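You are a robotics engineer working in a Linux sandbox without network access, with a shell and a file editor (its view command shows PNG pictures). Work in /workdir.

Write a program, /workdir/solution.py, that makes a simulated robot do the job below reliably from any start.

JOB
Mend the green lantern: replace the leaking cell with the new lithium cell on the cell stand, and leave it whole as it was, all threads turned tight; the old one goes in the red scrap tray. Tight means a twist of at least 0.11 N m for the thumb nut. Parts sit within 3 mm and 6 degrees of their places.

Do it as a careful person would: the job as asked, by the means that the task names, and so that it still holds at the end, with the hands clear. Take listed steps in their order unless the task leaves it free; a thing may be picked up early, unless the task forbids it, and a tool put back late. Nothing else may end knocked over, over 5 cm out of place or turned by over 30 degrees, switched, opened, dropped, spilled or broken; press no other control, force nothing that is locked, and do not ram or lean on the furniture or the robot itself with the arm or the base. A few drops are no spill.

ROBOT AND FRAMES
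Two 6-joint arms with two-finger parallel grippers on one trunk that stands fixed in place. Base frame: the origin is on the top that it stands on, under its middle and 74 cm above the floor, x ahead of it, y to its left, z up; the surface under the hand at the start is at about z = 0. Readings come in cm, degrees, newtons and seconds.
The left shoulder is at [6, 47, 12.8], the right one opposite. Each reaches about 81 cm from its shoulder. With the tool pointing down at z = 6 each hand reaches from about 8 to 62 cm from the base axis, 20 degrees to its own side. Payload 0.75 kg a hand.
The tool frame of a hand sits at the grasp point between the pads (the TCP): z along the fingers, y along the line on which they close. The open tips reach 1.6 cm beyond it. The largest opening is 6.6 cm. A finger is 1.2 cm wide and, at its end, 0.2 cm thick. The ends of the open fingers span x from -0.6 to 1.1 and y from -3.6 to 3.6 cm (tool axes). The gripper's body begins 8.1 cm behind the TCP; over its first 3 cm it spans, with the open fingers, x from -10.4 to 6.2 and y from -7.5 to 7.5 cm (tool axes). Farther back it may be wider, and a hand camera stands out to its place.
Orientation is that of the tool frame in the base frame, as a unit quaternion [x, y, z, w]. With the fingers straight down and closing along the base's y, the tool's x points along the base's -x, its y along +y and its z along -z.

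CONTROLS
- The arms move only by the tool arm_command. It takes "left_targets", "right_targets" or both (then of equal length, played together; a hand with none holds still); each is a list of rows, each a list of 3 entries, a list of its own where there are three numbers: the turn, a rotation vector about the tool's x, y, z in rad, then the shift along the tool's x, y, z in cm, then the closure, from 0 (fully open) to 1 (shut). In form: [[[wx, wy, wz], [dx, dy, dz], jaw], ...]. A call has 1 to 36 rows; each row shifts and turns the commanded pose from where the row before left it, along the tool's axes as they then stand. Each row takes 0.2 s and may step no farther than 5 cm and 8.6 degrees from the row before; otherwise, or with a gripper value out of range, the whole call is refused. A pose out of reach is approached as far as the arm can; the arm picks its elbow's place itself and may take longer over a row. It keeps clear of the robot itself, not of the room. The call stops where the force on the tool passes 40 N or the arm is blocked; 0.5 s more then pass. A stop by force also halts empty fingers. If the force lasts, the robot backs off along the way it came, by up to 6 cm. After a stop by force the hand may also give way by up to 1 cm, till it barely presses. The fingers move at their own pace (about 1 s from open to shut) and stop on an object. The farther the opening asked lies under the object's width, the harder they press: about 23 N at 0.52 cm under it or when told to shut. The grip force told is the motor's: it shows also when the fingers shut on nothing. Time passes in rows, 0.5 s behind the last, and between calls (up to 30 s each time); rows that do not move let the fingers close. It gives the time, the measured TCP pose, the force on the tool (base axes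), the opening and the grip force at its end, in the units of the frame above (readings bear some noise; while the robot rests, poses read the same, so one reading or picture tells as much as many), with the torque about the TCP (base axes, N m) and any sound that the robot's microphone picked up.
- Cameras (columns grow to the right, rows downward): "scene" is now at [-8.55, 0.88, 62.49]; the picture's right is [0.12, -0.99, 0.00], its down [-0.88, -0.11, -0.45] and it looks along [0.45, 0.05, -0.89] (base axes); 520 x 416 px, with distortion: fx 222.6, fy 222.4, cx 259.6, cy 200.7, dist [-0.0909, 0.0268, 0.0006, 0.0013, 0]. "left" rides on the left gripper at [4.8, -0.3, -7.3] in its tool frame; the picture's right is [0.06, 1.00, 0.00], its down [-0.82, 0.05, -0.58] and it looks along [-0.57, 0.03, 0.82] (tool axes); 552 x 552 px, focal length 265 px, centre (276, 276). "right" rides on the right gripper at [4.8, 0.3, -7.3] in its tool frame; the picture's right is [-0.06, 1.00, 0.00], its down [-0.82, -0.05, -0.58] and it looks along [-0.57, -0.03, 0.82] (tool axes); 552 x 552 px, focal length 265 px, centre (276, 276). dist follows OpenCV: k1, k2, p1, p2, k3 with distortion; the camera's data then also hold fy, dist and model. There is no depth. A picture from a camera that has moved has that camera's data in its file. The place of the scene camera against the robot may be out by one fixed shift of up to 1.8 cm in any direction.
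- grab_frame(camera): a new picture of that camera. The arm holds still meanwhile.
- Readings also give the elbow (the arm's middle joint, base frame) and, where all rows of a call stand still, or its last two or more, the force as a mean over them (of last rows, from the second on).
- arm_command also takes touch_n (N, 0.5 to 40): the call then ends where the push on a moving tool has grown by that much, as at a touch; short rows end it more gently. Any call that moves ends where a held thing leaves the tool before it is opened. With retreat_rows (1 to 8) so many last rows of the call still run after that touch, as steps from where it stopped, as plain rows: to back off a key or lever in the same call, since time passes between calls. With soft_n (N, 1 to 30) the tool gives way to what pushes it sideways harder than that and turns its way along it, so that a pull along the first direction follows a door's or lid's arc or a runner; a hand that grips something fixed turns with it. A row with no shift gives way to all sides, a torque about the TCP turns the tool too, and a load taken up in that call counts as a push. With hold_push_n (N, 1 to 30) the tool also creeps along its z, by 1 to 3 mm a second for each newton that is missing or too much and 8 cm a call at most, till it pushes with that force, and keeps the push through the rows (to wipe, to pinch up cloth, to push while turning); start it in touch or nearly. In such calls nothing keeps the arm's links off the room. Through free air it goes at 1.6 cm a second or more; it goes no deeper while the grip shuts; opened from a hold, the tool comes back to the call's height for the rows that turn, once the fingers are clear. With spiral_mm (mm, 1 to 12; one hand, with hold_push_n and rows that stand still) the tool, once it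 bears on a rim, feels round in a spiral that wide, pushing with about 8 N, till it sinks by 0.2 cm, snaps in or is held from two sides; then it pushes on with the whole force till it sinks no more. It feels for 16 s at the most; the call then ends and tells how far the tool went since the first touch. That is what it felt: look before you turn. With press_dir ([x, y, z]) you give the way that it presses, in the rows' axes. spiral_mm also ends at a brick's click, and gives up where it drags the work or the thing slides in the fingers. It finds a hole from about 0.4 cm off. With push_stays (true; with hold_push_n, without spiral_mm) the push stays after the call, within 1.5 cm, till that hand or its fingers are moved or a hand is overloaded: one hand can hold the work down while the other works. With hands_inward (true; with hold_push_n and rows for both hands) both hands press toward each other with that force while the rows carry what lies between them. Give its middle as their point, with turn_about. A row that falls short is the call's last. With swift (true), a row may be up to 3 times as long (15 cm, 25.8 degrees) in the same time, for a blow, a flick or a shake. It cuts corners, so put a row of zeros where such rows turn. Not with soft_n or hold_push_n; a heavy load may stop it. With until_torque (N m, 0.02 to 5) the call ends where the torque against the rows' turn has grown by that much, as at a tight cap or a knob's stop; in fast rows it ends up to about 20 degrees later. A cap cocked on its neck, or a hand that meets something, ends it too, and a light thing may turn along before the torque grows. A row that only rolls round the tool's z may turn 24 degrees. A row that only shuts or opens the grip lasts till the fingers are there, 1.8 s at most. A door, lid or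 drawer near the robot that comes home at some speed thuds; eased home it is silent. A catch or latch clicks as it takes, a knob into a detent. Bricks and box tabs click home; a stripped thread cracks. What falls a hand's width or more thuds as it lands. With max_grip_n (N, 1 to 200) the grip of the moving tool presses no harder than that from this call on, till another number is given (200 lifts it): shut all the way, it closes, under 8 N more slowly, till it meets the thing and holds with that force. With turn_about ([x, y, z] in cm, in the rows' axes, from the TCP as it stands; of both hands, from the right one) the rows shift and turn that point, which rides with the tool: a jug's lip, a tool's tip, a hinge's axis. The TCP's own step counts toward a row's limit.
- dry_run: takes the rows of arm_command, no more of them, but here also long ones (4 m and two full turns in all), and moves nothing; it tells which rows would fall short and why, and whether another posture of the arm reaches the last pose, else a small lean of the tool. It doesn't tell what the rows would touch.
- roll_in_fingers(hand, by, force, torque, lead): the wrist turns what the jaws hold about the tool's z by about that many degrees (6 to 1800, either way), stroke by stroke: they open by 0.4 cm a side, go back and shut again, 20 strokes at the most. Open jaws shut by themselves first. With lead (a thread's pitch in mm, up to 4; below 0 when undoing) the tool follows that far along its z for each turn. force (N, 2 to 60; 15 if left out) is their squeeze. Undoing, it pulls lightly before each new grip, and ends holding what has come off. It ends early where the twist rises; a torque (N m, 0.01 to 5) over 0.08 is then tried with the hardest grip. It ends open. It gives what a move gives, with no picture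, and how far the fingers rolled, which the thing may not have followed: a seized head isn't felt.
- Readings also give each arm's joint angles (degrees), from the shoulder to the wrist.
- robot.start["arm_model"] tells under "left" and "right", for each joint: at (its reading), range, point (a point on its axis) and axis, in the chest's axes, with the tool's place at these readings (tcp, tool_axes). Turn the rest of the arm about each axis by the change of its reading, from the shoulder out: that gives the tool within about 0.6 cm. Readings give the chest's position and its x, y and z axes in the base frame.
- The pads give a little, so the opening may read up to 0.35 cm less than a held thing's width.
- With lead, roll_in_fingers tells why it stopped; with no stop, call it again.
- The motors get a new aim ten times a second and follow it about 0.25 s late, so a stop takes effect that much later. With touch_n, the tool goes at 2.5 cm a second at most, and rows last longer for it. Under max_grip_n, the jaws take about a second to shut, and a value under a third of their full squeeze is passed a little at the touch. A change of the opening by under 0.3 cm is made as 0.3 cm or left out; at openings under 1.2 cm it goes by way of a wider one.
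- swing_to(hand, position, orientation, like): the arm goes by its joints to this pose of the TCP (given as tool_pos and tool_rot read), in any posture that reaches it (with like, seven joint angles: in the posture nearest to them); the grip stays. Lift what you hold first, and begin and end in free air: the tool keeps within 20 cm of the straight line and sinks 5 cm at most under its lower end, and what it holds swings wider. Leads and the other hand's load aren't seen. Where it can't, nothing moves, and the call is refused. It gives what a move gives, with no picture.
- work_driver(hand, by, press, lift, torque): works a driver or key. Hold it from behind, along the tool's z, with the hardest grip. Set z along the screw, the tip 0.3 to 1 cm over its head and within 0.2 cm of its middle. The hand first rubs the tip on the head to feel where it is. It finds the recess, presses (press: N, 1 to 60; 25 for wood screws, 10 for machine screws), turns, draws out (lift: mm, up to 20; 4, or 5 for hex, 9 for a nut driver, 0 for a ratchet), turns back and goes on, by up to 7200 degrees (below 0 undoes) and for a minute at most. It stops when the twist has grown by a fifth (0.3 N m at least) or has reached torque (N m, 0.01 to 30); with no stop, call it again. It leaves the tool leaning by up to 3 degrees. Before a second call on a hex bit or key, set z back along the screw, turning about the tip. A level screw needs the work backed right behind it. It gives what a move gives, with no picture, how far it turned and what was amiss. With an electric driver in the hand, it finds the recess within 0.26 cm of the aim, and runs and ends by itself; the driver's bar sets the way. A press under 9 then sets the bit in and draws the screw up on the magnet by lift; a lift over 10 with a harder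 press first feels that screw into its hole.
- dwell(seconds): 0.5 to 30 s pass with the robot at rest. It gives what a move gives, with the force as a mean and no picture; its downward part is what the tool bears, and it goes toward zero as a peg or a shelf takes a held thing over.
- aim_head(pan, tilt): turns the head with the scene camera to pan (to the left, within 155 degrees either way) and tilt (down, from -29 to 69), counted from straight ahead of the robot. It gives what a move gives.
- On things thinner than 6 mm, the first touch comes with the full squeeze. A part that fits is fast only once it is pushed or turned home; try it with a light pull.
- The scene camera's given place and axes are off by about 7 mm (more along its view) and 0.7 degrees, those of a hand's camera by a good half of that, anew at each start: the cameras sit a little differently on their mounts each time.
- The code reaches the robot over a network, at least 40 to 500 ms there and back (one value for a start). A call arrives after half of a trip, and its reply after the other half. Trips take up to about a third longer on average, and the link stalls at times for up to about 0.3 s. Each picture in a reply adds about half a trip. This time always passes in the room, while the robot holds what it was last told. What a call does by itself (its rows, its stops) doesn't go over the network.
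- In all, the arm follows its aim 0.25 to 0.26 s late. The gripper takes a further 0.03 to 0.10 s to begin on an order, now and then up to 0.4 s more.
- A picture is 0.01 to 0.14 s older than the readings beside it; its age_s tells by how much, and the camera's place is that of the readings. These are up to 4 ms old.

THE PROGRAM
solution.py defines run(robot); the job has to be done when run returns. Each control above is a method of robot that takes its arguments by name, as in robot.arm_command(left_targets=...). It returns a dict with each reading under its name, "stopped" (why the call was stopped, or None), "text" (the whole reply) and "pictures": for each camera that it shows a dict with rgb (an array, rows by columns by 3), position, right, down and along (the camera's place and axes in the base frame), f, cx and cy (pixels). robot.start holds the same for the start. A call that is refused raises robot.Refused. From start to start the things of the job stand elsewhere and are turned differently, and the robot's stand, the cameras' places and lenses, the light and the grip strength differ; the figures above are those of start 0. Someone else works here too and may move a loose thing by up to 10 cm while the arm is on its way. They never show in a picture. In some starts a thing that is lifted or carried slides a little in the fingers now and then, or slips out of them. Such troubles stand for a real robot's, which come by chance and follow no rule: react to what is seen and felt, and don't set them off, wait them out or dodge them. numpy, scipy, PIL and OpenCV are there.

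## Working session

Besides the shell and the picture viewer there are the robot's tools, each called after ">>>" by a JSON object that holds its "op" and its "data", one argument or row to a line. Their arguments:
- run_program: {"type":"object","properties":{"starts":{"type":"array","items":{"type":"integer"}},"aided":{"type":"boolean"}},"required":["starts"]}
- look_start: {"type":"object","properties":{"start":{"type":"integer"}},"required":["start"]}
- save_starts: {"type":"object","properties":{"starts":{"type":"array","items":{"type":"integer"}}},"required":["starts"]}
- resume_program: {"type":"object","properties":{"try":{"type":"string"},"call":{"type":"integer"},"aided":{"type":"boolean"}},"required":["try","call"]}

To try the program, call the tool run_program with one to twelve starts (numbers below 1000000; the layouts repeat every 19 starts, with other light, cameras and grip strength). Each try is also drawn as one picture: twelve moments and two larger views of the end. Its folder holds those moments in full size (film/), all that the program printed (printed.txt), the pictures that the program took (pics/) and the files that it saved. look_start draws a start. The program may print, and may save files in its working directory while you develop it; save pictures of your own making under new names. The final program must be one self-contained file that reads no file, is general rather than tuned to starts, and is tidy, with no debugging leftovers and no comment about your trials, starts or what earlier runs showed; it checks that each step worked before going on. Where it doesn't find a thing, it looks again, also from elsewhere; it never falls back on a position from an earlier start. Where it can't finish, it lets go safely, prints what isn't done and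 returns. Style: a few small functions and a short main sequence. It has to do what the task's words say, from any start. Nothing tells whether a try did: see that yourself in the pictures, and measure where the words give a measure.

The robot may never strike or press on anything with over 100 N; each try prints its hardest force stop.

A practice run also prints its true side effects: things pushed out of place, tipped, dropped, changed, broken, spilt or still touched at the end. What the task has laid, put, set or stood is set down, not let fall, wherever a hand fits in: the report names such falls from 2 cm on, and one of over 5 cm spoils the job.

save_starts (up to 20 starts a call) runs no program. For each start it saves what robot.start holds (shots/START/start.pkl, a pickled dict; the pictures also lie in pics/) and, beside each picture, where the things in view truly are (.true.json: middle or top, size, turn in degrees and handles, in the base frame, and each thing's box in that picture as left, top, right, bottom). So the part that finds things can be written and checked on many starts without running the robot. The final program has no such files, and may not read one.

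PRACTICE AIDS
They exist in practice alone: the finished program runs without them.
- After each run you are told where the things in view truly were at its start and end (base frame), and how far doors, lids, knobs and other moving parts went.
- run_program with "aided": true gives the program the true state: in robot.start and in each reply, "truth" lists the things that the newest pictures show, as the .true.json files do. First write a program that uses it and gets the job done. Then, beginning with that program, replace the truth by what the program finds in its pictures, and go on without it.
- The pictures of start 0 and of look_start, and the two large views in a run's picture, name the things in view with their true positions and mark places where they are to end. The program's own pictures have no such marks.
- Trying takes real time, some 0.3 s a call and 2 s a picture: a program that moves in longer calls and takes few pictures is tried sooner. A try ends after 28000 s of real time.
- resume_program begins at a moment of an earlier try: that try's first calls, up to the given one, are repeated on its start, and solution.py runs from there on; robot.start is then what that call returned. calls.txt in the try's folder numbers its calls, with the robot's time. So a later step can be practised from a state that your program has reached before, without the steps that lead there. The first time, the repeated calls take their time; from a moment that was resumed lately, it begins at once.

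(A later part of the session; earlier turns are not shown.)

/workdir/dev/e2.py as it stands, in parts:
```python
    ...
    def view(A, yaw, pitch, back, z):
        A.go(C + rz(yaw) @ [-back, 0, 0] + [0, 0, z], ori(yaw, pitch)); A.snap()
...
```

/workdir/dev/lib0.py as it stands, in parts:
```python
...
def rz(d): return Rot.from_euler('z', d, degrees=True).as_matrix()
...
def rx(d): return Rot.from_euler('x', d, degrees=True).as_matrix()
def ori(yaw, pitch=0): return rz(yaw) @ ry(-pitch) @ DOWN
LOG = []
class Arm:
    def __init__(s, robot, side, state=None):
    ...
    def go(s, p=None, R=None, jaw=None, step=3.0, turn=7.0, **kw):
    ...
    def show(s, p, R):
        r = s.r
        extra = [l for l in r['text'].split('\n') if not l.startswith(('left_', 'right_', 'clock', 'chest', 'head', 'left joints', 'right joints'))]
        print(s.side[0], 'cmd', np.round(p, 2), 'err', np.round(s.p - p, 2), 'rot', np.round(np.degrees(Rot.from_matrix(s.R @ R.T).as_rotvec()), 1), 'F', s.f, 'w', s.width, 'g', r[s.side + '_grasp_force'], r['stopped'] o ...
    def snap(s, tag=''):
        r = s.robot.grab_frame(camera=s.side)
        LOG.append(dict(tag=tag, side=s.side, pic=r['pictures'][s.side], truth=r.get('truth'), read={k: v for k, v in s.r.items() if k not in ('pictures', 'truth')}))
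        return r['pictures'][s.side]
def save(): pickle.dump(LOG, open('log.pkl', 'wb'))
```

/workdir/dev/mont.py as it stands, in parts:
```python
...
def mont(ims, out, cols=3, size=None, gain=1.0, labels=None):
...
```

View /workdir/pics/a.png

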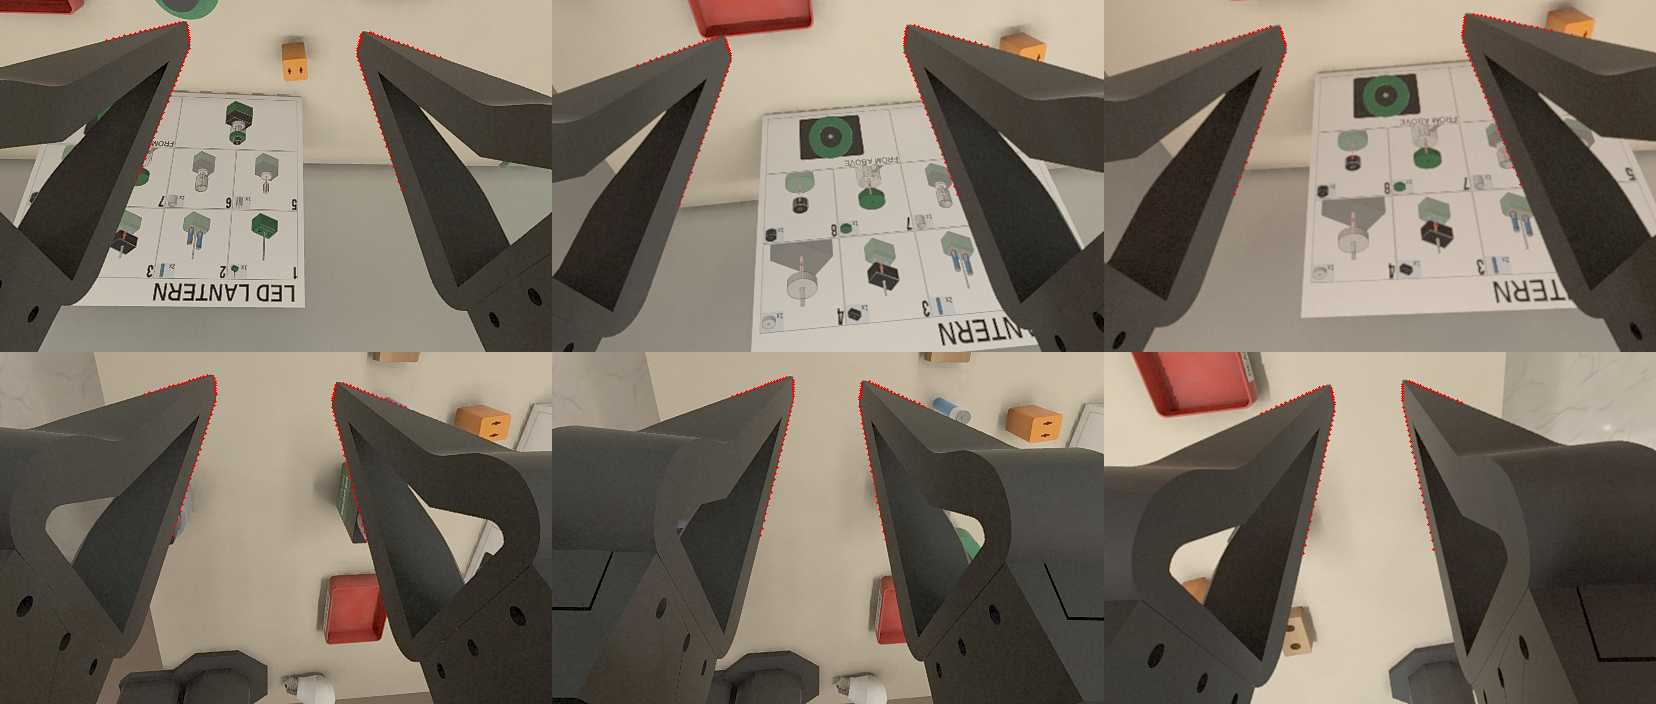

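```bash
cd /workdir; cat > dev/vis0.py <<'E'
import numpy as np, cv2
from collections import namedtuple
from scipy.ndimage import map_coordinates
from scipy.optimize import least_squares
from scipy.spatial.transform import Rotation as Rot

def frame(p=(0, 0, 0), R=np.eye(3)):
    T = np.eye(4); T[:3, :3], T[:3, 3] = R, p
    return T
def apply(T, points): return np.asarray(points, float) @ T[:3, :3].T + T[:3, 3]
def nudge(x): return frame(x[:3], Rot.from_rotvec(x[3:]).as_matrix())
inv = np.linalg.inv
def unit(v): return v / (np.linalg.norm(v, axis=-1, keepdims=True) + 1e-12)

Solid = namedtuple('Solid', 'hx hy r z0 z1 x kind', defaults=(0.0, 'solid'))
def drum(d, z0, z1, x=0.0, kind='solid'): return Solid(d / 2, d / 2, d / 2, z0, z1, x, kind)

def rim(s, step=0.2):
    """Points round a solid's cross-section, with their outward normals."""
    P, N = [], []
    a, b = s.hx - s.r, s.hy - s.r
    corners = np.array([[a, b], [-a, b], [-a, -b], [a, -b]])
    for k in range(4):
        n = max(4, int(s.r * np.pi / 2 / step))
        ang = (k + (np.arange(n) + 0.5) / n) * np.pi / 2
        normal = np.c_[np.cos(ang), np.sin(ang)]
        P.append(corners[k] + s.r * normal); N.append(normal)
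        side = corners[(k + 1) % 4] - corners[k]
        n = int(np.linalg.norm(side) / step)
        normal = np.tile([np.cos((k + 1) * np.pi / 2), np.sin((k + 1) * np.pi / 2)], (n, 1))
        P.append(corners[k] + s.r * normal + np.outer((np.arange(n) + 0.5) / max(n, 1), side)); N.append(normal)
    return np.vstack(P) + [s.x, 0], np.vstack(N)

def contour(shape, eye, step=0.2):
    """Points and tangents of the edges that a shape shows to an eye (all in the shape's frame)."""
    P, T, ids = [], [], []
    for k, s in enumerate(shape):
        p, n = rim(s, step)
        for j, z in enumerate([s.z1] if s.kind == 'mouth' else [s.z1, s.z0]):
            P.append(np.c_[p, np.full(len(p), z)]); T.append(np.c_[-n[:, 1], n[:, 0], np.zeros(len(p))]); ids += [3 * k + j] * len(p)
        if s.kind == 'mouth': continue
        facing = ((eye[:2] - p) * n).sum(1)
        for i in np.flatnonzero(facing * np.roll(facing, -1) < 0):
            j = (i + 1) % len(p)
            w = facing[i] / (facing[i] - facing[j])
            normal = unit(n[i] * (1 - w) + n[j] * w)
            at = (p[i] - s.r * n[i]) * (1 - w) + (p[j] - s.r * n[j]) * w + s.r * normal
            z = np.arange(s.z0 + step / 2, s.z1, step)
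            P.append(np.c_[np.tile(at, (len(z), 1)), z]); T.append(np.tile([0, 0, 1.0], (len(z), 1))); ids += [3 * k + 2] * len(z)
    return np.vstack(P), np.vstack(T), np.array(ids)

def hidden(points, eye, shape, grow=-0.02):
    """Which points a shape hides from an eye (all in the shape's frame)."""
    out = np.zeros(len(points), bool)
    ray = eye - points + 1e-9
    for s in shape:
        if s.kind != 'solid': continue
        lo, hi = np.array([s.x - s.hx, -s.hy, s.z0]) - grow, np.array([s.x + s.hx, s.hy, s.z1]) + grow
        a, b = (lo - points) / ray, (hi - points) / ray
        t0, t1 = np.minimum(a, b).max(1).clip(0, 1), np.maximum(a, b).min(1).clip(0, 1)
        t = t0[:, None] + (t1 - t0)[:, None] * np.linspace(0, 1, 9)
        q = np.abs(points[:, None, :2] + t[..., None] * ray[:, None, :2] - [s.x, 0]) - [s.hx - s.r, s.hy - s.r]
        out |= (t1 > t0) & (np.linalg.norm(q.clip(0), axis=2).min(1) < s.r + grow)
    return out

FINGER = np.array([[1.602, 1.819, -2.0], [0.896, 0.163, 1.6], [0.896, 0.008, 1.6], [-0.088, 0.008, 1.6], [-1.929, 0.516, -3.5]])
def nominal(side):
    s = 1 if side == 'left' else -1
    along = unit(np.array([-0.574, 0.035 * s, 0.818])); right = np.array([0.0597 * s, 0.998, 0]); right = unit(right - along * (right @ along))
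    return frame([4.8, -0.3 * s, -7.3], np.c_[right, np.cross(along, right), along])

class View:
    def __init__(s, pic, mount=None, width=None):
        s.rgb, s.f, s.c = pic['rgb'], pic['f'], np.array([pic['cx'], pic['cy']]) - 0.5
        tone = cv2.GaussianBlur(np.log(s.rgb.astype(np.float32) + 20), (0, 0), 0.7)
        s.gx, s.gy = cv2.Sobel(tone, -1, 1, 0, ksize=1) / 2, cv2.Sobel(tone, -1, 0, 1, ksize=1) / 2
        s.free = np.zeros(s.rgb.shape[:2], np.uint8); s.free[3:-3, 3:-3] = 1
        if mount is not None:
            for sg in (1, -1):
                for poly in ([[1.6, 1.82, -2], [0.9, 0.16, 1.6], [0.9, 0, 1.6], [-0.09, 0, 1.6], [-2.9, 0.6, -6.2], [-2.9, 0.6, -9], [2, 9, -9], [3.0, 4.95, -5.0]],):
                    P = (np.array(poly) + [0, width / 2, 0]) * [1, sg, 1]
                    u = s.project(apply(inv(mount), P)).round().astype(np.int32)
                    cv2.fillPoly(s.free, [u], 0); cv2.polylines(s.free, [u], True, 0, 5)
    def project(s, P): return P[..., :2] / P[..., 2:].clip(0.5) * s.f + s.c
    def sees(s, u):
        i = np.round(u).astype(int).clip(0, np.array(s.free.shape[::-1]) - 1)
        return s.free[i[..., 1], i[..., 0]] > 0
    def slope(s, u, n):
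        """Colour gradient along n (N x 2) at the picture points u (N x M x 2)."""
        u = u.astype(np.float32)
        gx, gy = (cv2.remap(g, u, None, cv2.INTER_CUBIC) for g in (s.gx, s.gy))
        across = gx * n[:, None, :1] + gy * n[:, None, 1:]
        along = gx * n[:, None, 1:] - gy * n[:, None, :1]
        return (np.linalg.norm(across, axis=2) - np.linalg.norm(along, axis=2) * 0.7).clip(0)

def edges(view, shape, pose, others=(), step=0.2):
    eye = inv(pose)[:3, 3]
    P, T, ids = contour(shape, eye, step)
    keep = ~hidden(P, eye, shape)
    for sh, at in others:
        keep &= ~hidden(apply(inv(at) @ pose, P), inv(at)[:3, 3], sh, 0.03)
    u = view.project(apply(pose, P))
    t = unit(view.project(apply(pose, P + 0.01 * T)) - u)
    keep &= view.sees(u)
    return P[keep], u[keep], np.c_[-t[keep, 1], t[keep, 0]], ids[keep]

def seek(view, shape, pose, others, reach):
    """Slide the shape across the picture to where its edges match best."""
    best = (-1, pose)
    mid = np.array([0, 0, np.mean([(s.z0 + s.z1) / 2 for s in shape])])
    g = np.arange(-reach, reach + 1, 2.0); shifts = np.stack(np.meshgrid(g, g), -1).reshape(-1, 2)
    for scale in (0.93, 1, 1.07):
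        c = apply(pose, mid); trial = frame(c * (scale - 1)) @ pose
        P, u, n, _ = edges(view, shape, trial, others, 0.4)
        if len(P) < 8: continue
        at = u[:, None] + shifts
        score = (np.tanh(view.slope(at, n) / 0.05) * view.sees(at)).mean(0).reshape(len(g), len(g))
        score = cv2.GaussianBlur(score, (0, 0), 0.6).ravel()
        k = score.argmax()
        if score[k] > best[0]:
            to = np.r_[(view.project(c) + shifts[k] - view.c) / view.f, 1]
            best = (score[k], frame(R=Rot.align_vectors([unit(to)], [unit(c)])[0].as_matrix()) @ trial)
    return best[1]

def fit(view, shape, guess, sigma=(2, 2, 2, .1, .1, .1), others=(), reach=0, windows=(8, 6, 4, 3, 2, 1.5, 1.5)):
    pose = seek(view, shape, guess, others, reach) if reach else guess
    prior = np.diag(1 / np.square(sigma))
    for w in windows:
        P, u, n, ids = edges(view, shape, pose, others)
        s = np.arange(-w, w + 0.01, 0.25)
        at = u[:, None] + s[None, :, None] * n[:, None]
        g = view.slope(at, n) * view.sees(at)
        peak = np.zeros_like(g, bool); peak[:, 1:-1] = (g[:, 1:-1] >= g[:, 2:]) & (g[:, 1:-1] > g[:, :-2])
        i = (np.tanh(g / 0.06) * peak * np.exp(-0.5 * (s / w) ** 2)).argmax(1).clip(1, len(s) - 2)
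        r = np.arange(len(i))
        a, b, c = g[r, i - 1], g[r, i], g[r, i + 1]
        d = s[i] + 0.125 * (a - c) / np.minimum(a - 2 * b + c, -1e-9) * peak[r, i]
        strength = np.tanh(b / 0.04) ** 2 * peak[r, i]
        J = np.stack([((view.project(apply(pose @ nudge(e * 1e-4), P)) - u) * n).sum(1) / 1e-4 for e in np.eye(6)], 1)
        off = inv(guess) @ pose; x0 = np.r_[off[:3, 3], Rot.from_matrix(off[:3, :3]).as_rotvec()]
        x = np.zeros(6)
        for scale in (w / 2, w / 3, w / 4, w / 4):
            weight = strength / (1 + ((J @ x - d) / scale) ** 2) / max(1.0, scale) ** 2
            info = J.T @ (J * weight[:, None])
            x = np.linalg.solve(info + prior, J.T @ (weight * d) - prior @ x0)
        pose = pose @ nudge(x)
    res = d - J @ x
    return pose, float(np.mean(strength * (abs(res) < 0.8))), dict(u=u + n * (J @ x)[:, None], n=n, res=res, ids=ids, strength=strength, info=info, P=P)

def draw(view, dbg, scale=3, box=None):
    im = (255 * (view.rgb / 255.) ** .6).astype(np.uint8)
    im = cv2.resize(im, None, fx=scale, fy=scale, interpolation=cv2.INTER_CUBIC)
    for D in dbg:
        for u, r, st in zip(D['u'], D['res'], D['strength']):
            cv2.circle(im, tuple(np.round((u + .5) * scale - .5).astype(int)), 1, (0, 255, 255) if abs(r) < .8 and st > .3 else (255, 0, 0), -1)
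    U = np.vstack([D['u'] for D in dbg]); c = ((U.min(0) + U.max(0)) / 2 * scale).astype(int); h = int((np.ptp(U, axis=0).max() / 2 + 12) * scale)
    im = cv2.copyMakeBorder(im, h, h, h, h, cv2.BORDER_CONSTANT)
    return im[c[1]:c[1] + 2 * h, c[0]:c[0] + 2 * h]
E
cat > dev/t1.py <<'E'
import sys,pickle,time; sys.path.insert(0,'dev')
from vis0 import *; from mont import mont
from lib0 import rz
m,cs=pickle.load(open('dev/fingercal.pkl','rb'))
def mount(s,side):
    c=cs[(s,side)]; N=nominal(side); return frame(N[:3,3]+c[:3],Rot.from_rotvec(np.radians(c[3:])).as_matrix()@N[:3,:3])
LANT=[Solid(4.2,2.8,.3,0,4.2),Solid(4.2,2.8,.3,4.2,7.6),drum(5.8,12.6,14),drum(2.9,14,15.6),drum(.66,15,15.6,kind='mouth')]
if __name__=='__main__':
  L=pickle.load(open('runs/004_start0/log.pkl','rb')); W=frame([29.8,1.1,0],rz(-91)); ims=[]
  for e in L:
    side=e['side']; r=e['read']; M=mount(0,side)
    tool=frame(r[side+'_tool_pos'],Rot.from_quat(r[side+'_tool_rot']).as_matrix())
    v=View(e['pic'],M,6.61); t=time.time()
    pose,q,D=fit(v,LANT,inv(tool@M)@W,reach=40)
    true=W@inv(pose)@inv(M)
    print(side,round(q,2),'dp',(true[:3,3]-tool[:3,3]).round(2),'dR tool',np.degrees(Rot.from_matrix(tool[:3,:3].T@true[:3,:3]).as_rotvec()).round(1),r[side+'_joint angles'],round(time.time()-t,2))
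    ims.append(draw(v,[D]))
  mont(ims,'pics/a.png',4,400)
E
python3 dev/t1.py
```

```text
left 0.53 dp [ 0.16 -1.08  0.4 ] dR tool [ 0.6 -0.8  3.3] [63.4, 9.1, 0.0, 83.8, -1.8, 68.3, 4.3] 0.34
left 0.47 dp [-0.96 -0.4   0.85] dR tool [-0.3 -4.7  3.8] [63.9, -2.2, 0.0, 113.6, -3.7, 34.9, 6.1] 0.32
left 0.78 dp [-0.35 -0.69  0.01] dR tool [-2.3  0.8  4.7] [50.4, 4.2, 0.0, 104.4, 29.7, 46.8, -55.7] 0.25
left 0.73 dp [-0.45 -0.65 -0.11] dR tool [-2.2  1.   4.6] [50.2, 7.3, 0.0, 107.5, 33.9, 41.3, -61.5] 0.27
left 0.82 dp [-0.87 -1.46  0.73] dR tool [ 1.7 -2.6  3.9] [77.8, 5.3, 0.0, 103.3, -33.1, 51.0, 64.3] 0.34
left 0.88 dp [-0.23 -1.04  0.16] dR tool [ 1. -3.  2.] [67.9, 28.0, 0.0, 54.8, -0.5, 96.6, 67.3] 0.27
left 0.63 dp [ 0.06 -0.84  0.15] dR tool [ 1.3 -2.5  2.1] [62.8, 34.0, 0.0, 46.5, -0.2, 99.2, 62.8] 0.27
left 0.77 dp [ 0.1  -1.11 -0.19] dR tool [-1.5 -0.9  2.1] [62.7, 34.9, 0.0, 44.9, -0.1, 100.1, 3.0] 0.3
right 0.82 dp [-0.37 -0.43  0.25] dR tool [-5.4  0.7  4.3] [65.1, 11.3, 0.0, 79.1, -2.2, 70.1, 5.3] 0.34
right 0.78 dp [ 0.3  -0.88  0.08] dR tool [-2.7  0.8  6.9] [65.5, 1.6, 0.0, 109.2, -5.6, 35.7, 9.1] 0.33
right 0.25 dp [-0.6   0.7   0.98] dR tool [ 3.5 -2.7  2.7] [52.6, 7.4, 0.0, 100.5, 28.1, 46.6, -52.6] 0.3
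right 0.38 dp [-0.48 -0.65 -0.48] dR tool [2.  4.8 4.7] [78.6, 9.3, 0.0, 98.2, -33.1, 52.6, 64.1] 0.38
```

View /workdir/pics/a.png

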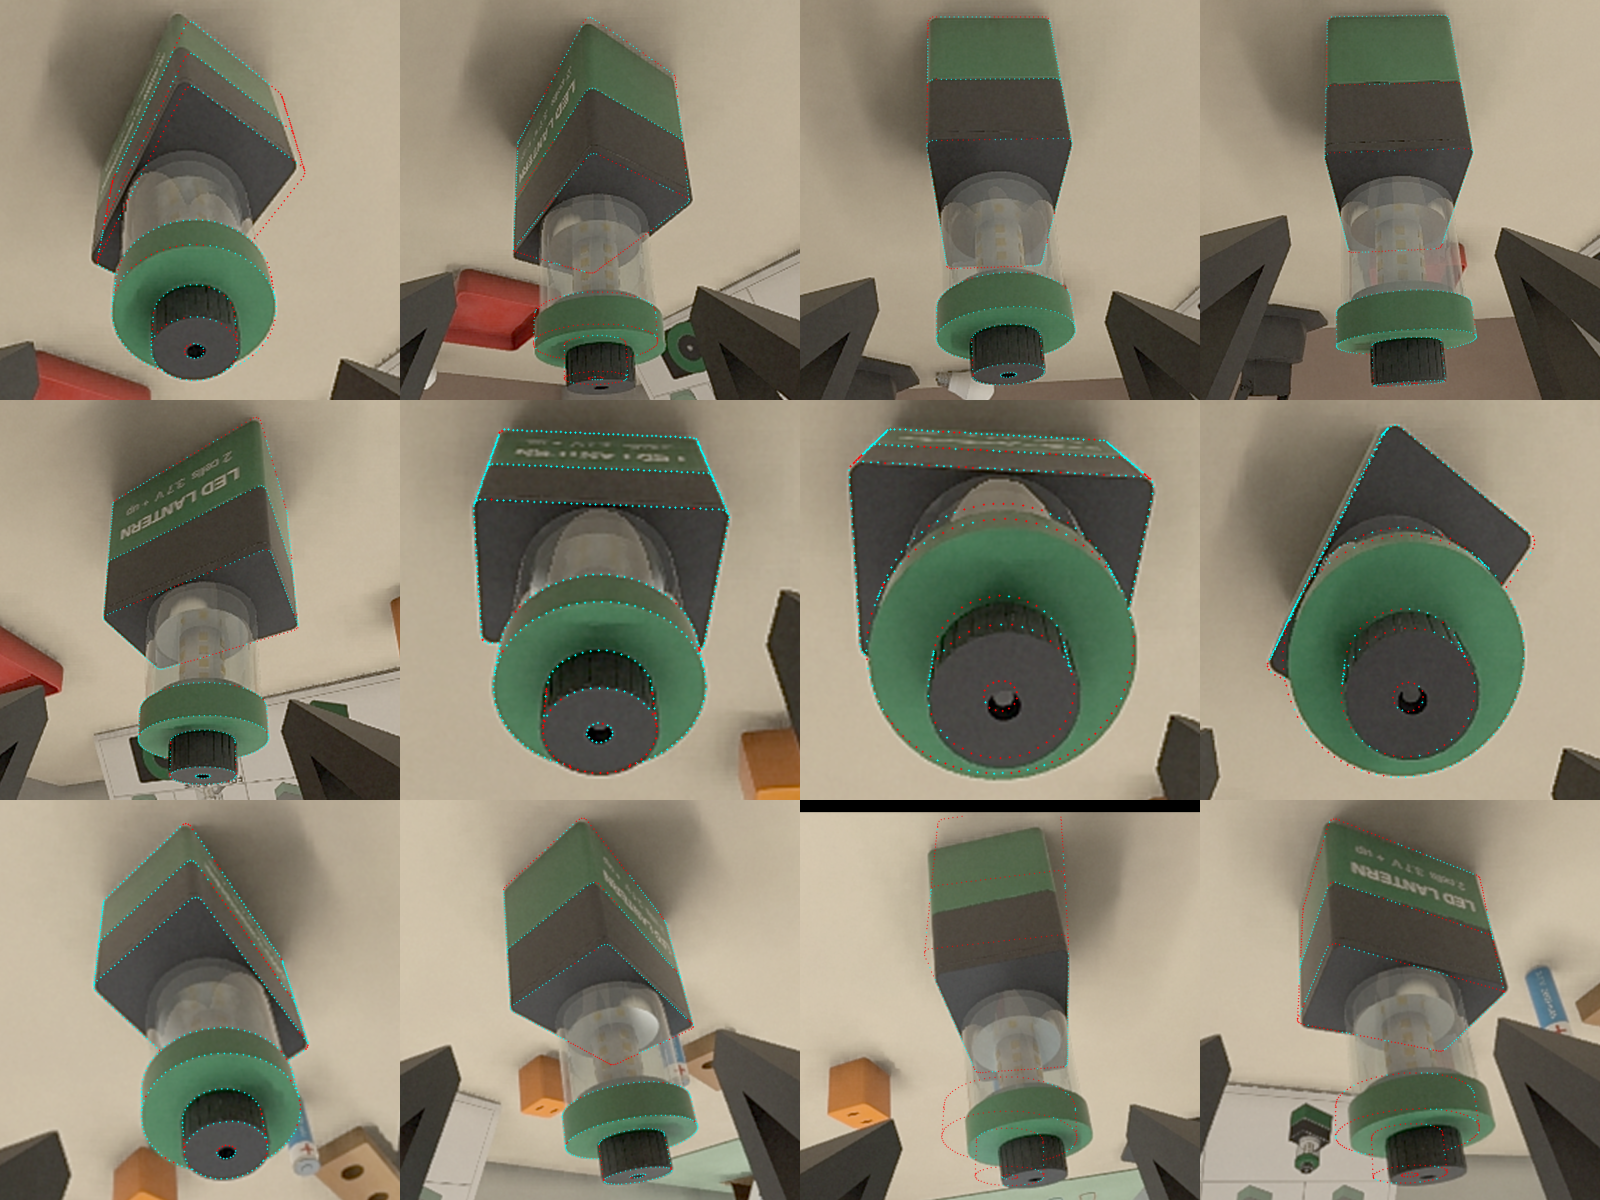

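```bash
cd /workdir; python3 - <<'E'
import re
s=open('dev/vis0.py').read()
a=s.index('def seek('); b=s.index('def fit(')
s=s[:a]+'''def seek(view, shape, guess, others, sigma, reach, tries):
    """Poses near a guess at which the shape's edges match the picture best, after a slide across the picture."""
    mid = frame([0, 0, np.mean([(s.z0 + s.z1) / 2 for s in shape])])
    eye = inv(guess)[:3, 3]
    P, T, _ = contour(shape, eye, 0.4 if max(s.hx for s in shape) > 2 else 0.2)
    keep = ~hidden(P, eye, shape)
    for sh, at in others:
        keep &= ~hidden(apply(inv(at) @ guess, P), inv(at)[:3, 3], sh, 0.03)
    P, T = P[keep], T[keep]
    h = int(reach / 2)
    maps = np.lib.stride_tricks.sliding_window_view(np.pad(view.bins(), ((0, 0), (2 * h + 1,) * 2, (2 * h + 1,) * 2)), (2 * h + 1, 2 * h + 1), (1, 2))
    rng, found = np.random.default_rng(0), []
    for k in range(tries):
        pose = guess @ mid @ nudge(rng.normal(size=6) * sigma * (0.6 if k else 0)) @ inv(mid)
        c, c0 = (pose @ mid)[:3, 3], (guess @ mid)[:3, 3]
        pose = frame(unit(c0) * np.linalg.norm(c) - c) @ pose
        u = view.project(apply(pose, P))
        t = view.project(apply(pose, P + 0.01 * T)) - u
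        way = np.round(np.arctan2(t[:, 0], -t[:, 1]) / np.pi * 8).astype(int) % 8
        i = (np.round(u / 2).astype(int) + h + 1).clip(0, np.array(maps.shape[2:0:-1]) - 1)
        score = maps[way, i[:, 1], i[:, 0]].mean(0)
        dv, du = np.unravel_index(score.argmax(), score.shape)
        to = np.r_[(view.project(c0) + 2 * np.array([du - h, dv - h]) - view.c) / view.f, 1]
        found.append((score.max(), frame(R=Rot.align_vectors([unit(to)], [unit(c0)])[0].as_matrix()) @ pose))
    return [p for _, p in sorted(found, key=lambda f: -f[0])]

def find(view, shape, guess, sigma=(2, 2, 2, .1, .1, .1), others=(), reach=40, tries=60, best=4):
    out = [fit(view, shape, guess, sigma, others, p) for p in seek(view, shape, guess, others, np.array(sigma), reach, tries)[:best]]
    return max(out, key=lambda o: o[1])

'''+s[b:]
s=s.replace("others=(), reach=0, windows=(8, 6, 4, 3, 2, 1.5, 1.5)):\n    pose = seek(view, shape, guess, others, reach) if reach else guess","others=(), pose=None, windows=(6, 4, 3, 2, 1.5, 1.5)):\n    pose = guess if pose is None else pose")
s=s.replace("    def project(s, P)",'''    def bins(s):
        if not hasattr(s, '_b'):
            out = []
            for a in np.arange(8) * np.pi / 8:
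                across = np.linalg.norm(s.gx * np.cos(a) + s.gy * np.sin(a), axis=2)
                along = np.linalg.norm(s.gx * np.sin(a) - s.gy * np.cos(a), axis=2)
                m = np.tanh((across - 1.5 * along).clip(0) / 0.08).astype(np.float32) * s.free
                out.append(cv2.GaussianBlur(cv2.dilate(m, np.ones((3, 3))), (0, 0), 1.2)[::2, ::2])
            s._b = np.array(out)
        return s._b
    def project(s, P)''')
open('dev/vis0.py','w').write(s)
s=open('dev/t1.py').read()
s=s.replace("fit(v,LANT,inv(tool@M)@W,reach=40)","find(v,LANT,inv(tool@M)@W,(1.5,1.5,1.5,.08,.08,.1))").replace("drum(2.9,14,15.6)","drum(2.97,14,15.6),drum(4.5,7.6,8.6),drum(2.2,8.6,12)")
open('dev/t1.py','w').write(s)
E
python3 dev/t1.py
```

```text
left 0.82 dp [-0.28 -1.03  0.36] dR tool [-2.  -2.5  4.1] [63.4, 9.1, 0.0, 83.8, -1.8, 68.3, 4.3] 0.41
left 0.79 dp [-0.66 -1.14  0.55] dR tool [-0.7 -2.4  4.8] [63.9, -2.2, 0.0, 113.6, -3.7, 34.9, 6.1] 0.42
left 0.75 dp [-0.34 -0.67 -0.01] dR tool [-2.2  0.6  4.7] [50.4, 4.2, 0.0, 104.4, 29.7, 46.8, -55.7] 0.4
left 0.72 dp [-0.44 -0.67 -0.1 ] dR tool [-2.1  1.1  4.7] [50.2, 7.3, 0.0, 107.5, 33.9, 41.3, -61.5] 0.42
left 0.8 dp [-0.85 -1.45  0.72] dR tool [ 1.8 -2.6  3.9] [77.8, 5.3, 0.0, 103.3, -33.1, 51.0, 64.3] 0.43
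left 0.88 dp [-0.23 -1.04  0.13] dR tool [ 1. -3.  2.] [67.9, 28.0, 0.0, 54.8, -0.5, 96.6, 67.3] 0.39
left 0.81 dp [-0.1  -0.94 -0.  ] dR tool [ 0.9 -3.1  2. ] [62.8, 34.0, 0.0, 46.5, -0.2, 99.2, 62.8] 0.37
left 0.77 dp [-0.11 -0.97  0.04] dR tool [-1.9 -2.   2. ] [62.7, 34.9, 0.0, 44.9, -0.1, 100.1, 3.0] 0.43
right 0.77 dp [-0.36 -0.44  0.23] dR tool [-5.4  0.6  4.3] [65.1, 11.3, 0.0, 79.1, -2.2, 70.1, 5.3] 0.41
right 0.8 dp [ 0.3  -0.88  0.07] dR tool [-2.7  0.8  6.9] [65.5, 1.6, 0.0, 109.2, -5.6, 35.7, 9.1] 0.38
right 0.76 dp [ 0.58 -0.45  0.99] dR tool [-2.  -3.8  6.3] [52.6, 7.4, 0.0, 100.5, 28.1, 46.6, -52.6] 0.38
right 0.79 dp [-0.01 -1.23 -0.75] dR tool [-1.1  4.6  6.2] [78.6, 9.3, 0.0, 98.2, -33.1, 52.6, 64.1] 0.4
```

```bash
cd /workdir; cat > dev/kin0.py <<'E'
from vis0 import *
J6=[0,1,3,4,5,6]
class Chain:
    def __init__(s, start, side):
        m=start['arm_model'][side]
        chest=frame(start['chest position'], Rot.from_matrix(np.array(start['chest axes']).T).as_matrix())
        s.at=np.radians(m['at'])[J6]; s.point=apply(chest,np.array(m['point'])[J6]); s.axis=unit(np.array(m['axis'])[J6]@chest[:3,:3].T)
        s.tool=chest@frame(m['tcp'],Rot.from_matrix(np.array(m['tool_axes']).T).as_matrix())
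    def fk(s,q):
        T=np.eye(4); J=[]
        for a,p,d in zip(s.axis,s.point,q-s.at):
            J.append((apply(T,p),T[:3,:3]@a))
            R=Rot.from_rotvec(a*d).as_matrix(); T=T@frame(p-R@p,R)
        T=T@s.tool
        return T,np.array([np.r_[np.cross(a,T[:3,3]-p),a] for p,a in J]).T
    def ik(s,T,q):
        for _ in range(20):
            A,J=s.fk(q); e=np.r_[T[:3,3]-A[:3,3],Rot.from_matrix(T[:3,:3]@A[:3,:3].T).as_rotvec()]
            q=q+np.linalg.solve(J,e)
            if abs(e).max()<1e-6: break
        return q
E
cat > dev/t2.py <<'E'
import sys,pickle,time; sys.path.insert(0,'dev')
from kin0 import *; from t1 import mount,LANT,rz
np.set_printoptions(suppress=True,linewidth=200)
st=pickle.load(open('shots/0/start.pkl','rb'))
L=pickle.load(open('runs/004_start0/log.pkl','rb')); W=frame([29.8,1.1,0],rz(-91))
for e in L:
    side=e['side']; r=e['read']; M=mount(0,side); ch=Chain(st,side)
    tool=frame(r[side+'_tool_pos'],Rot.from_quat(r[side+'_tool_rot']).as_matrix())
    q=np.radians(r[side+'_joint angles'])[J6]
    v=View(e['pic'],M,6.61)
    pose,ql,D=find(v,LANT,inv(tool@M)@W,(1.5,1.5,1.5,.08,.08,.1))
    true=W@inv(pose)@inv(M)
    print(side,np.degrees(q),'fk-read',(ch.fk(q)[0][:3,3]-tool[:3,3]).round(2),'dq',np.degrees(ch.ik(true,q)-ch.ik(tool,q)).round(2))
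E
python3 dev/t2.py
```

```text
left [63.4  9.1 83.8 -1.8 68.3  4.3] fk-read [-0.01 -0.   -0.01] dq [ 2.01  0.09 -0.21 -3.04 -2.08 -1.1 ]
left [ 63.9  -2.2 113.6  -3.7  34.9   6.1] fk-read [-0.    0.01  0.03] dq [ 2.37  0.11 -0.26 -4.16 -1.92  0.58]
left [ 50.4   4.2 104.4  29.7  46.8 -55.7] fk-read [-0.04  0.02 -0.01] dq [ 2.19 -0.14  0.   -3.67 -2.35 -0.32]
left [ 50.2   7.3 107.5  33.9  41.3 -61.5] fk-read [-0.03  0.04  0.02] dq [ 2.38 -0.03 -0.13 -4.4  -2.29  0.69]
left [ 77.8   5.3 103.3 -33.1  51.   64.3] fk-read [-0.03  0.02  0.02] dq [ 1.89  0.44 -0.94 -2.44 -1.31 -1.06]
left [67.9 28.  54.8 -0.5 96.6 67.3] fk-read [ 0.   -0.01 -0.06] dq [ 1.66  0.44 -0.89 -2.46 -1.62 -0.64]
left [62.8 34.  46.5 -0.2 99.2 62.8] fk-read [-0.01  0.01 -0.05] dq [ 1.46  0.05 -0.   -2.35 -2.25 -0.9 ]
left [ 62.7  34.9  44.9  -0.1 100.1   3. ] fk-read [-0.02  0.   -0.01] dq [ 1.35  0.5  -0.9  -2.   -1.51 -0.94]
right [65.1 11.3 79.1 -2.2 70.1  5.3] fk-read [ 0.01  0.   -0.01] dq [-2.44 -1.07  1.08  6.65  0.11 -0.23]
right [ 65.5   1.6 109.2  -5.6  35.7   9.1] fk-read [-0.01 -0.02  0.05] dq [-2.68 -1.08  0.99  7.33  0.35 -1.26]
right [ 52.6   7.4 100.5  28.1  46.6 -52.6] fk-read [-0.03 -0.03  0.07] dq [-2.85 -0.86  0.8   7.04  0.8  -0.78]
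right [ 78.6   9.3  98.2 -33.1  52.6  64.1] fk-read [-0.01  0.01 -0.01] dq [-2.27 -1.21  1.44  6.5  -0.27  0.42]
```

```bash
cd /workdir; python3 - <<'E'
s=open('dev/lib0.py').read()
s=s.replace("        print(s.side[0], 'cmd'","        say(s.side[0], 'cmd'")
s=s.replace("LOG = []","LOG = []\ndef say(*a): print(*a, file=open('log.txt', 'a'))")
s=s.replace("LOG.append(dict(tag=tag,","LOG.append(dict(tag=tag, cp=s.cp, cR=s.cR,")
open('dev/lib0.py','w').write(s)
E
cat > dev/e4.py <<'E'
def run(robot):
    L, R = Arm(robot, 'left'), Arm(robot, 'right')
    C = np.array([t for t in robot.start['truth'] if t['name'] == 'lantern base'][0]['centre']) * [1, 1, 0]
    R.go([R.p[0], R.p[1], 30]); R.go([28, -35, 30])
    rng = np.random.default_rng(1)
    for A, sg in ((L, 1), (R, -1)):
        S = np.array([6, 47 * sg, 12.8])
        az = np.degrees(np.arctan2(C[1] - S[1], C[0] - S[0]))
        n = 0
        A.go([A.p[0], A.p[1], 26])
        yaw = az
        while n < 30:
            yaw = np.clip(yaw + rng.uniform(-50, 50), az - 110, az + 110); pitch = rng.uniform(-15, 30); z = rng.uniform(19.5, 26)
            back = (z - 12) * np.tan(np.radians(35 + pitch)) * rng.uniform(0.1, 0.8)
            p = C + rz(yaw) @ [-back, rng.uniform(-2, 2), 0] + [0, 0, z]
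            O = ori(yaw, pitch) @ rx(rng.uniform(-8, 8))
            if np.linalg.norm(p - 20 * O[:, 2] - S) > 59 or p[0] > 42: continue
            A.go(p, O); A.snap(); n += 1
        A.go([A.p[0], A.p[1], 26]); A.go([25, 35 * sg, 28], ori(0))
    save()
E
cat dev/lib0.py dev/e4.py > solution.py
```

```text
(no output)
```

>>> {"op": "run_program", "data": {
  "starts": [0,11],
  "aided": true
}}

```text
start 0: the program ran to its end; ended at 122 s after 128 calls; force stops 0; side effects: none; picture: runs/006_start0/film.png
truly, at the start (base frame, cm): lantern base middle [29.8, 1.1, 7.6], turned -91.0 degrees; lithium cell middle [32.4, 14.2, 3.3], turned -135.0 degrees; cell cover middle [29.8, 1.1, 5.9], turned -91.0 degrees; reflector disc middle [29.8, 1.1, 8.1], turned -91.0 degrees; diode tower middle [29.8, 1.1, 10.3], turned -91.0 degrees; lantern globe middle [29.8, 1.1, 10.1], turned -91.0 degrees; lantern hood middle [29.8, 1.1, 13.0], turned -91.0 degrees; thumb nut middle [29.8, 1.1, 14.8], turned -91.0 degrees; red scrap tray top [32.5, -25.0, 0.4], turned -90.0 degrees; scrap tray middle [32.5, -25.0, 1.4], turned -90.0 degrees; travel adapter middle [45.0, 12.0, 2.3], turned -82.0 degrees; cell stand middle [32.0, 25.0, 1.0], turned -90.0 degrees; leaflet middle [63.1, -7.1, 13.3], turned -91.0 degrees; light bulb middle [25.0, -48.0, 2.9], turned -8.0 degrees
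truly, at the end (base frame, cm): lantern base middle [29.8, 1.1, 7.6], turned -91.0 degrees; lithium cell middle [32.4, 14.2, 3.3], turned -135.0 degrees; cell cover middle [29.8, 1.1, 5.9], turned -91.0 degrees; reflector disc middle [29.8, 1.1, 8.1], turned -91.0 degrees; lantern globe middle [29.8, 1.1, 10.1], turned -91.0 degrees; lantern hood middle [29.8, 1.1, 13.0], turned -91.0 degrees; thumb nut middle [29.8, 1.1, 14.8], turned -91.0 degrees; red scrap tray top [32.5, -25.0, 0.4], turned -90.0 degrees; light bulb middle [25.0, -48.0, 2.9], turned -8.0 degrees; cell stand middle [32.0, 25.0, 1.0], turned -90.0 degrees; scrap tray middle [32.5, -25.0, 1.4], turned -90.0 degrees; travel adapter middle [45.0, 12.0, 2.3], turned -82.0 degrees

start 11: the program ran to its end; ended at 115 s after 128 calls; force stops 0; side effects: none; picture: runs/006_start11/film.png
truly, at the start (base frame, cm): lantern base middle [31.9, 3.2, 7.6], turned -103.0 degrees; lithium cell middle [19.8, 1.7, 3.3], turned -132.0 degrees; cell cover middle [31.9, 3.2, 5.9], turned -103.0 degrees; reflector disc middle [31.9, 3.2, 8.1], turned -103.0 degrees; diode tower middle [31.9, 3.2, 10.3], turned -103.0 degrees; lantern globe middle [31.9, 3.2, 10.1], turned -103.0 degrees; lantern hood middle [31.9, 3.2, 13.0], turned -103.0 degrees; thumb nut middle [31.9, 3.2, 14.8], turned -103.0 degrees; red scrap tray top [32.5, -25.0, 0.4], turned -90.0 degrees; travel adapter middle [45.0, 12.0, 2.3], turned -82.0 degrees; scrap tray middle [32.5, -25.0, 1.4], turned -90.0 degrees; cell stand middle [32.0, 25.0, 1.0], turned -90.0 degrees; leaflet middle [58.9, 1.3, 13.3], turned -91.0 degrees; light bulb middle [25.0, -48.0, 2.9], turned -8.0 degrees
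truly, at the end (base frame, cm): lantern base middle [31.9, 3.2, 7.6], turned -103.0 degrees; lithium cell middle [19.8, 1.7, 3.3], turned -132.0 degrees; cell cover middle [31.9, 3.2, 5.9], turned -103.0 degrees; reflector disc middle [31.9, 3.2, 8.1], turned -103.0 degrees; lantern globe middle [31.9, 3.2, 10.1], turned -103.0 degrees; lantern hood middle [31.9, 3.2, 13.0], turned -103.0 degrees; thumb nut middle [31.9, 3.2, 14.8], turned -103.0 degrees; red scrap tray top [32.5, -25.0, 0.4], turned -90.0 degrees; light bulb middle [25.0, -48.0, 2.9], turned -8.0 degrees; cell stand middle [32.0, 25.0, 1.0], turned -90.0 degrees; scrap tray middle [32.5, -25.0, 1.4], turned -90.0 degrees; travel adapter middle [45.0, 12.0, 2.3], turned -82.0 degrees
```

```bash
cd /workdir; ls runs; cut -c1-200 runs/006_start0/log.txt | sort -k1,1 | awk 'length>135' | head
```

```text
002_start1
003_start0
004_start0
005_start0
005_start11
005_start2
006_start0
006_start11
```

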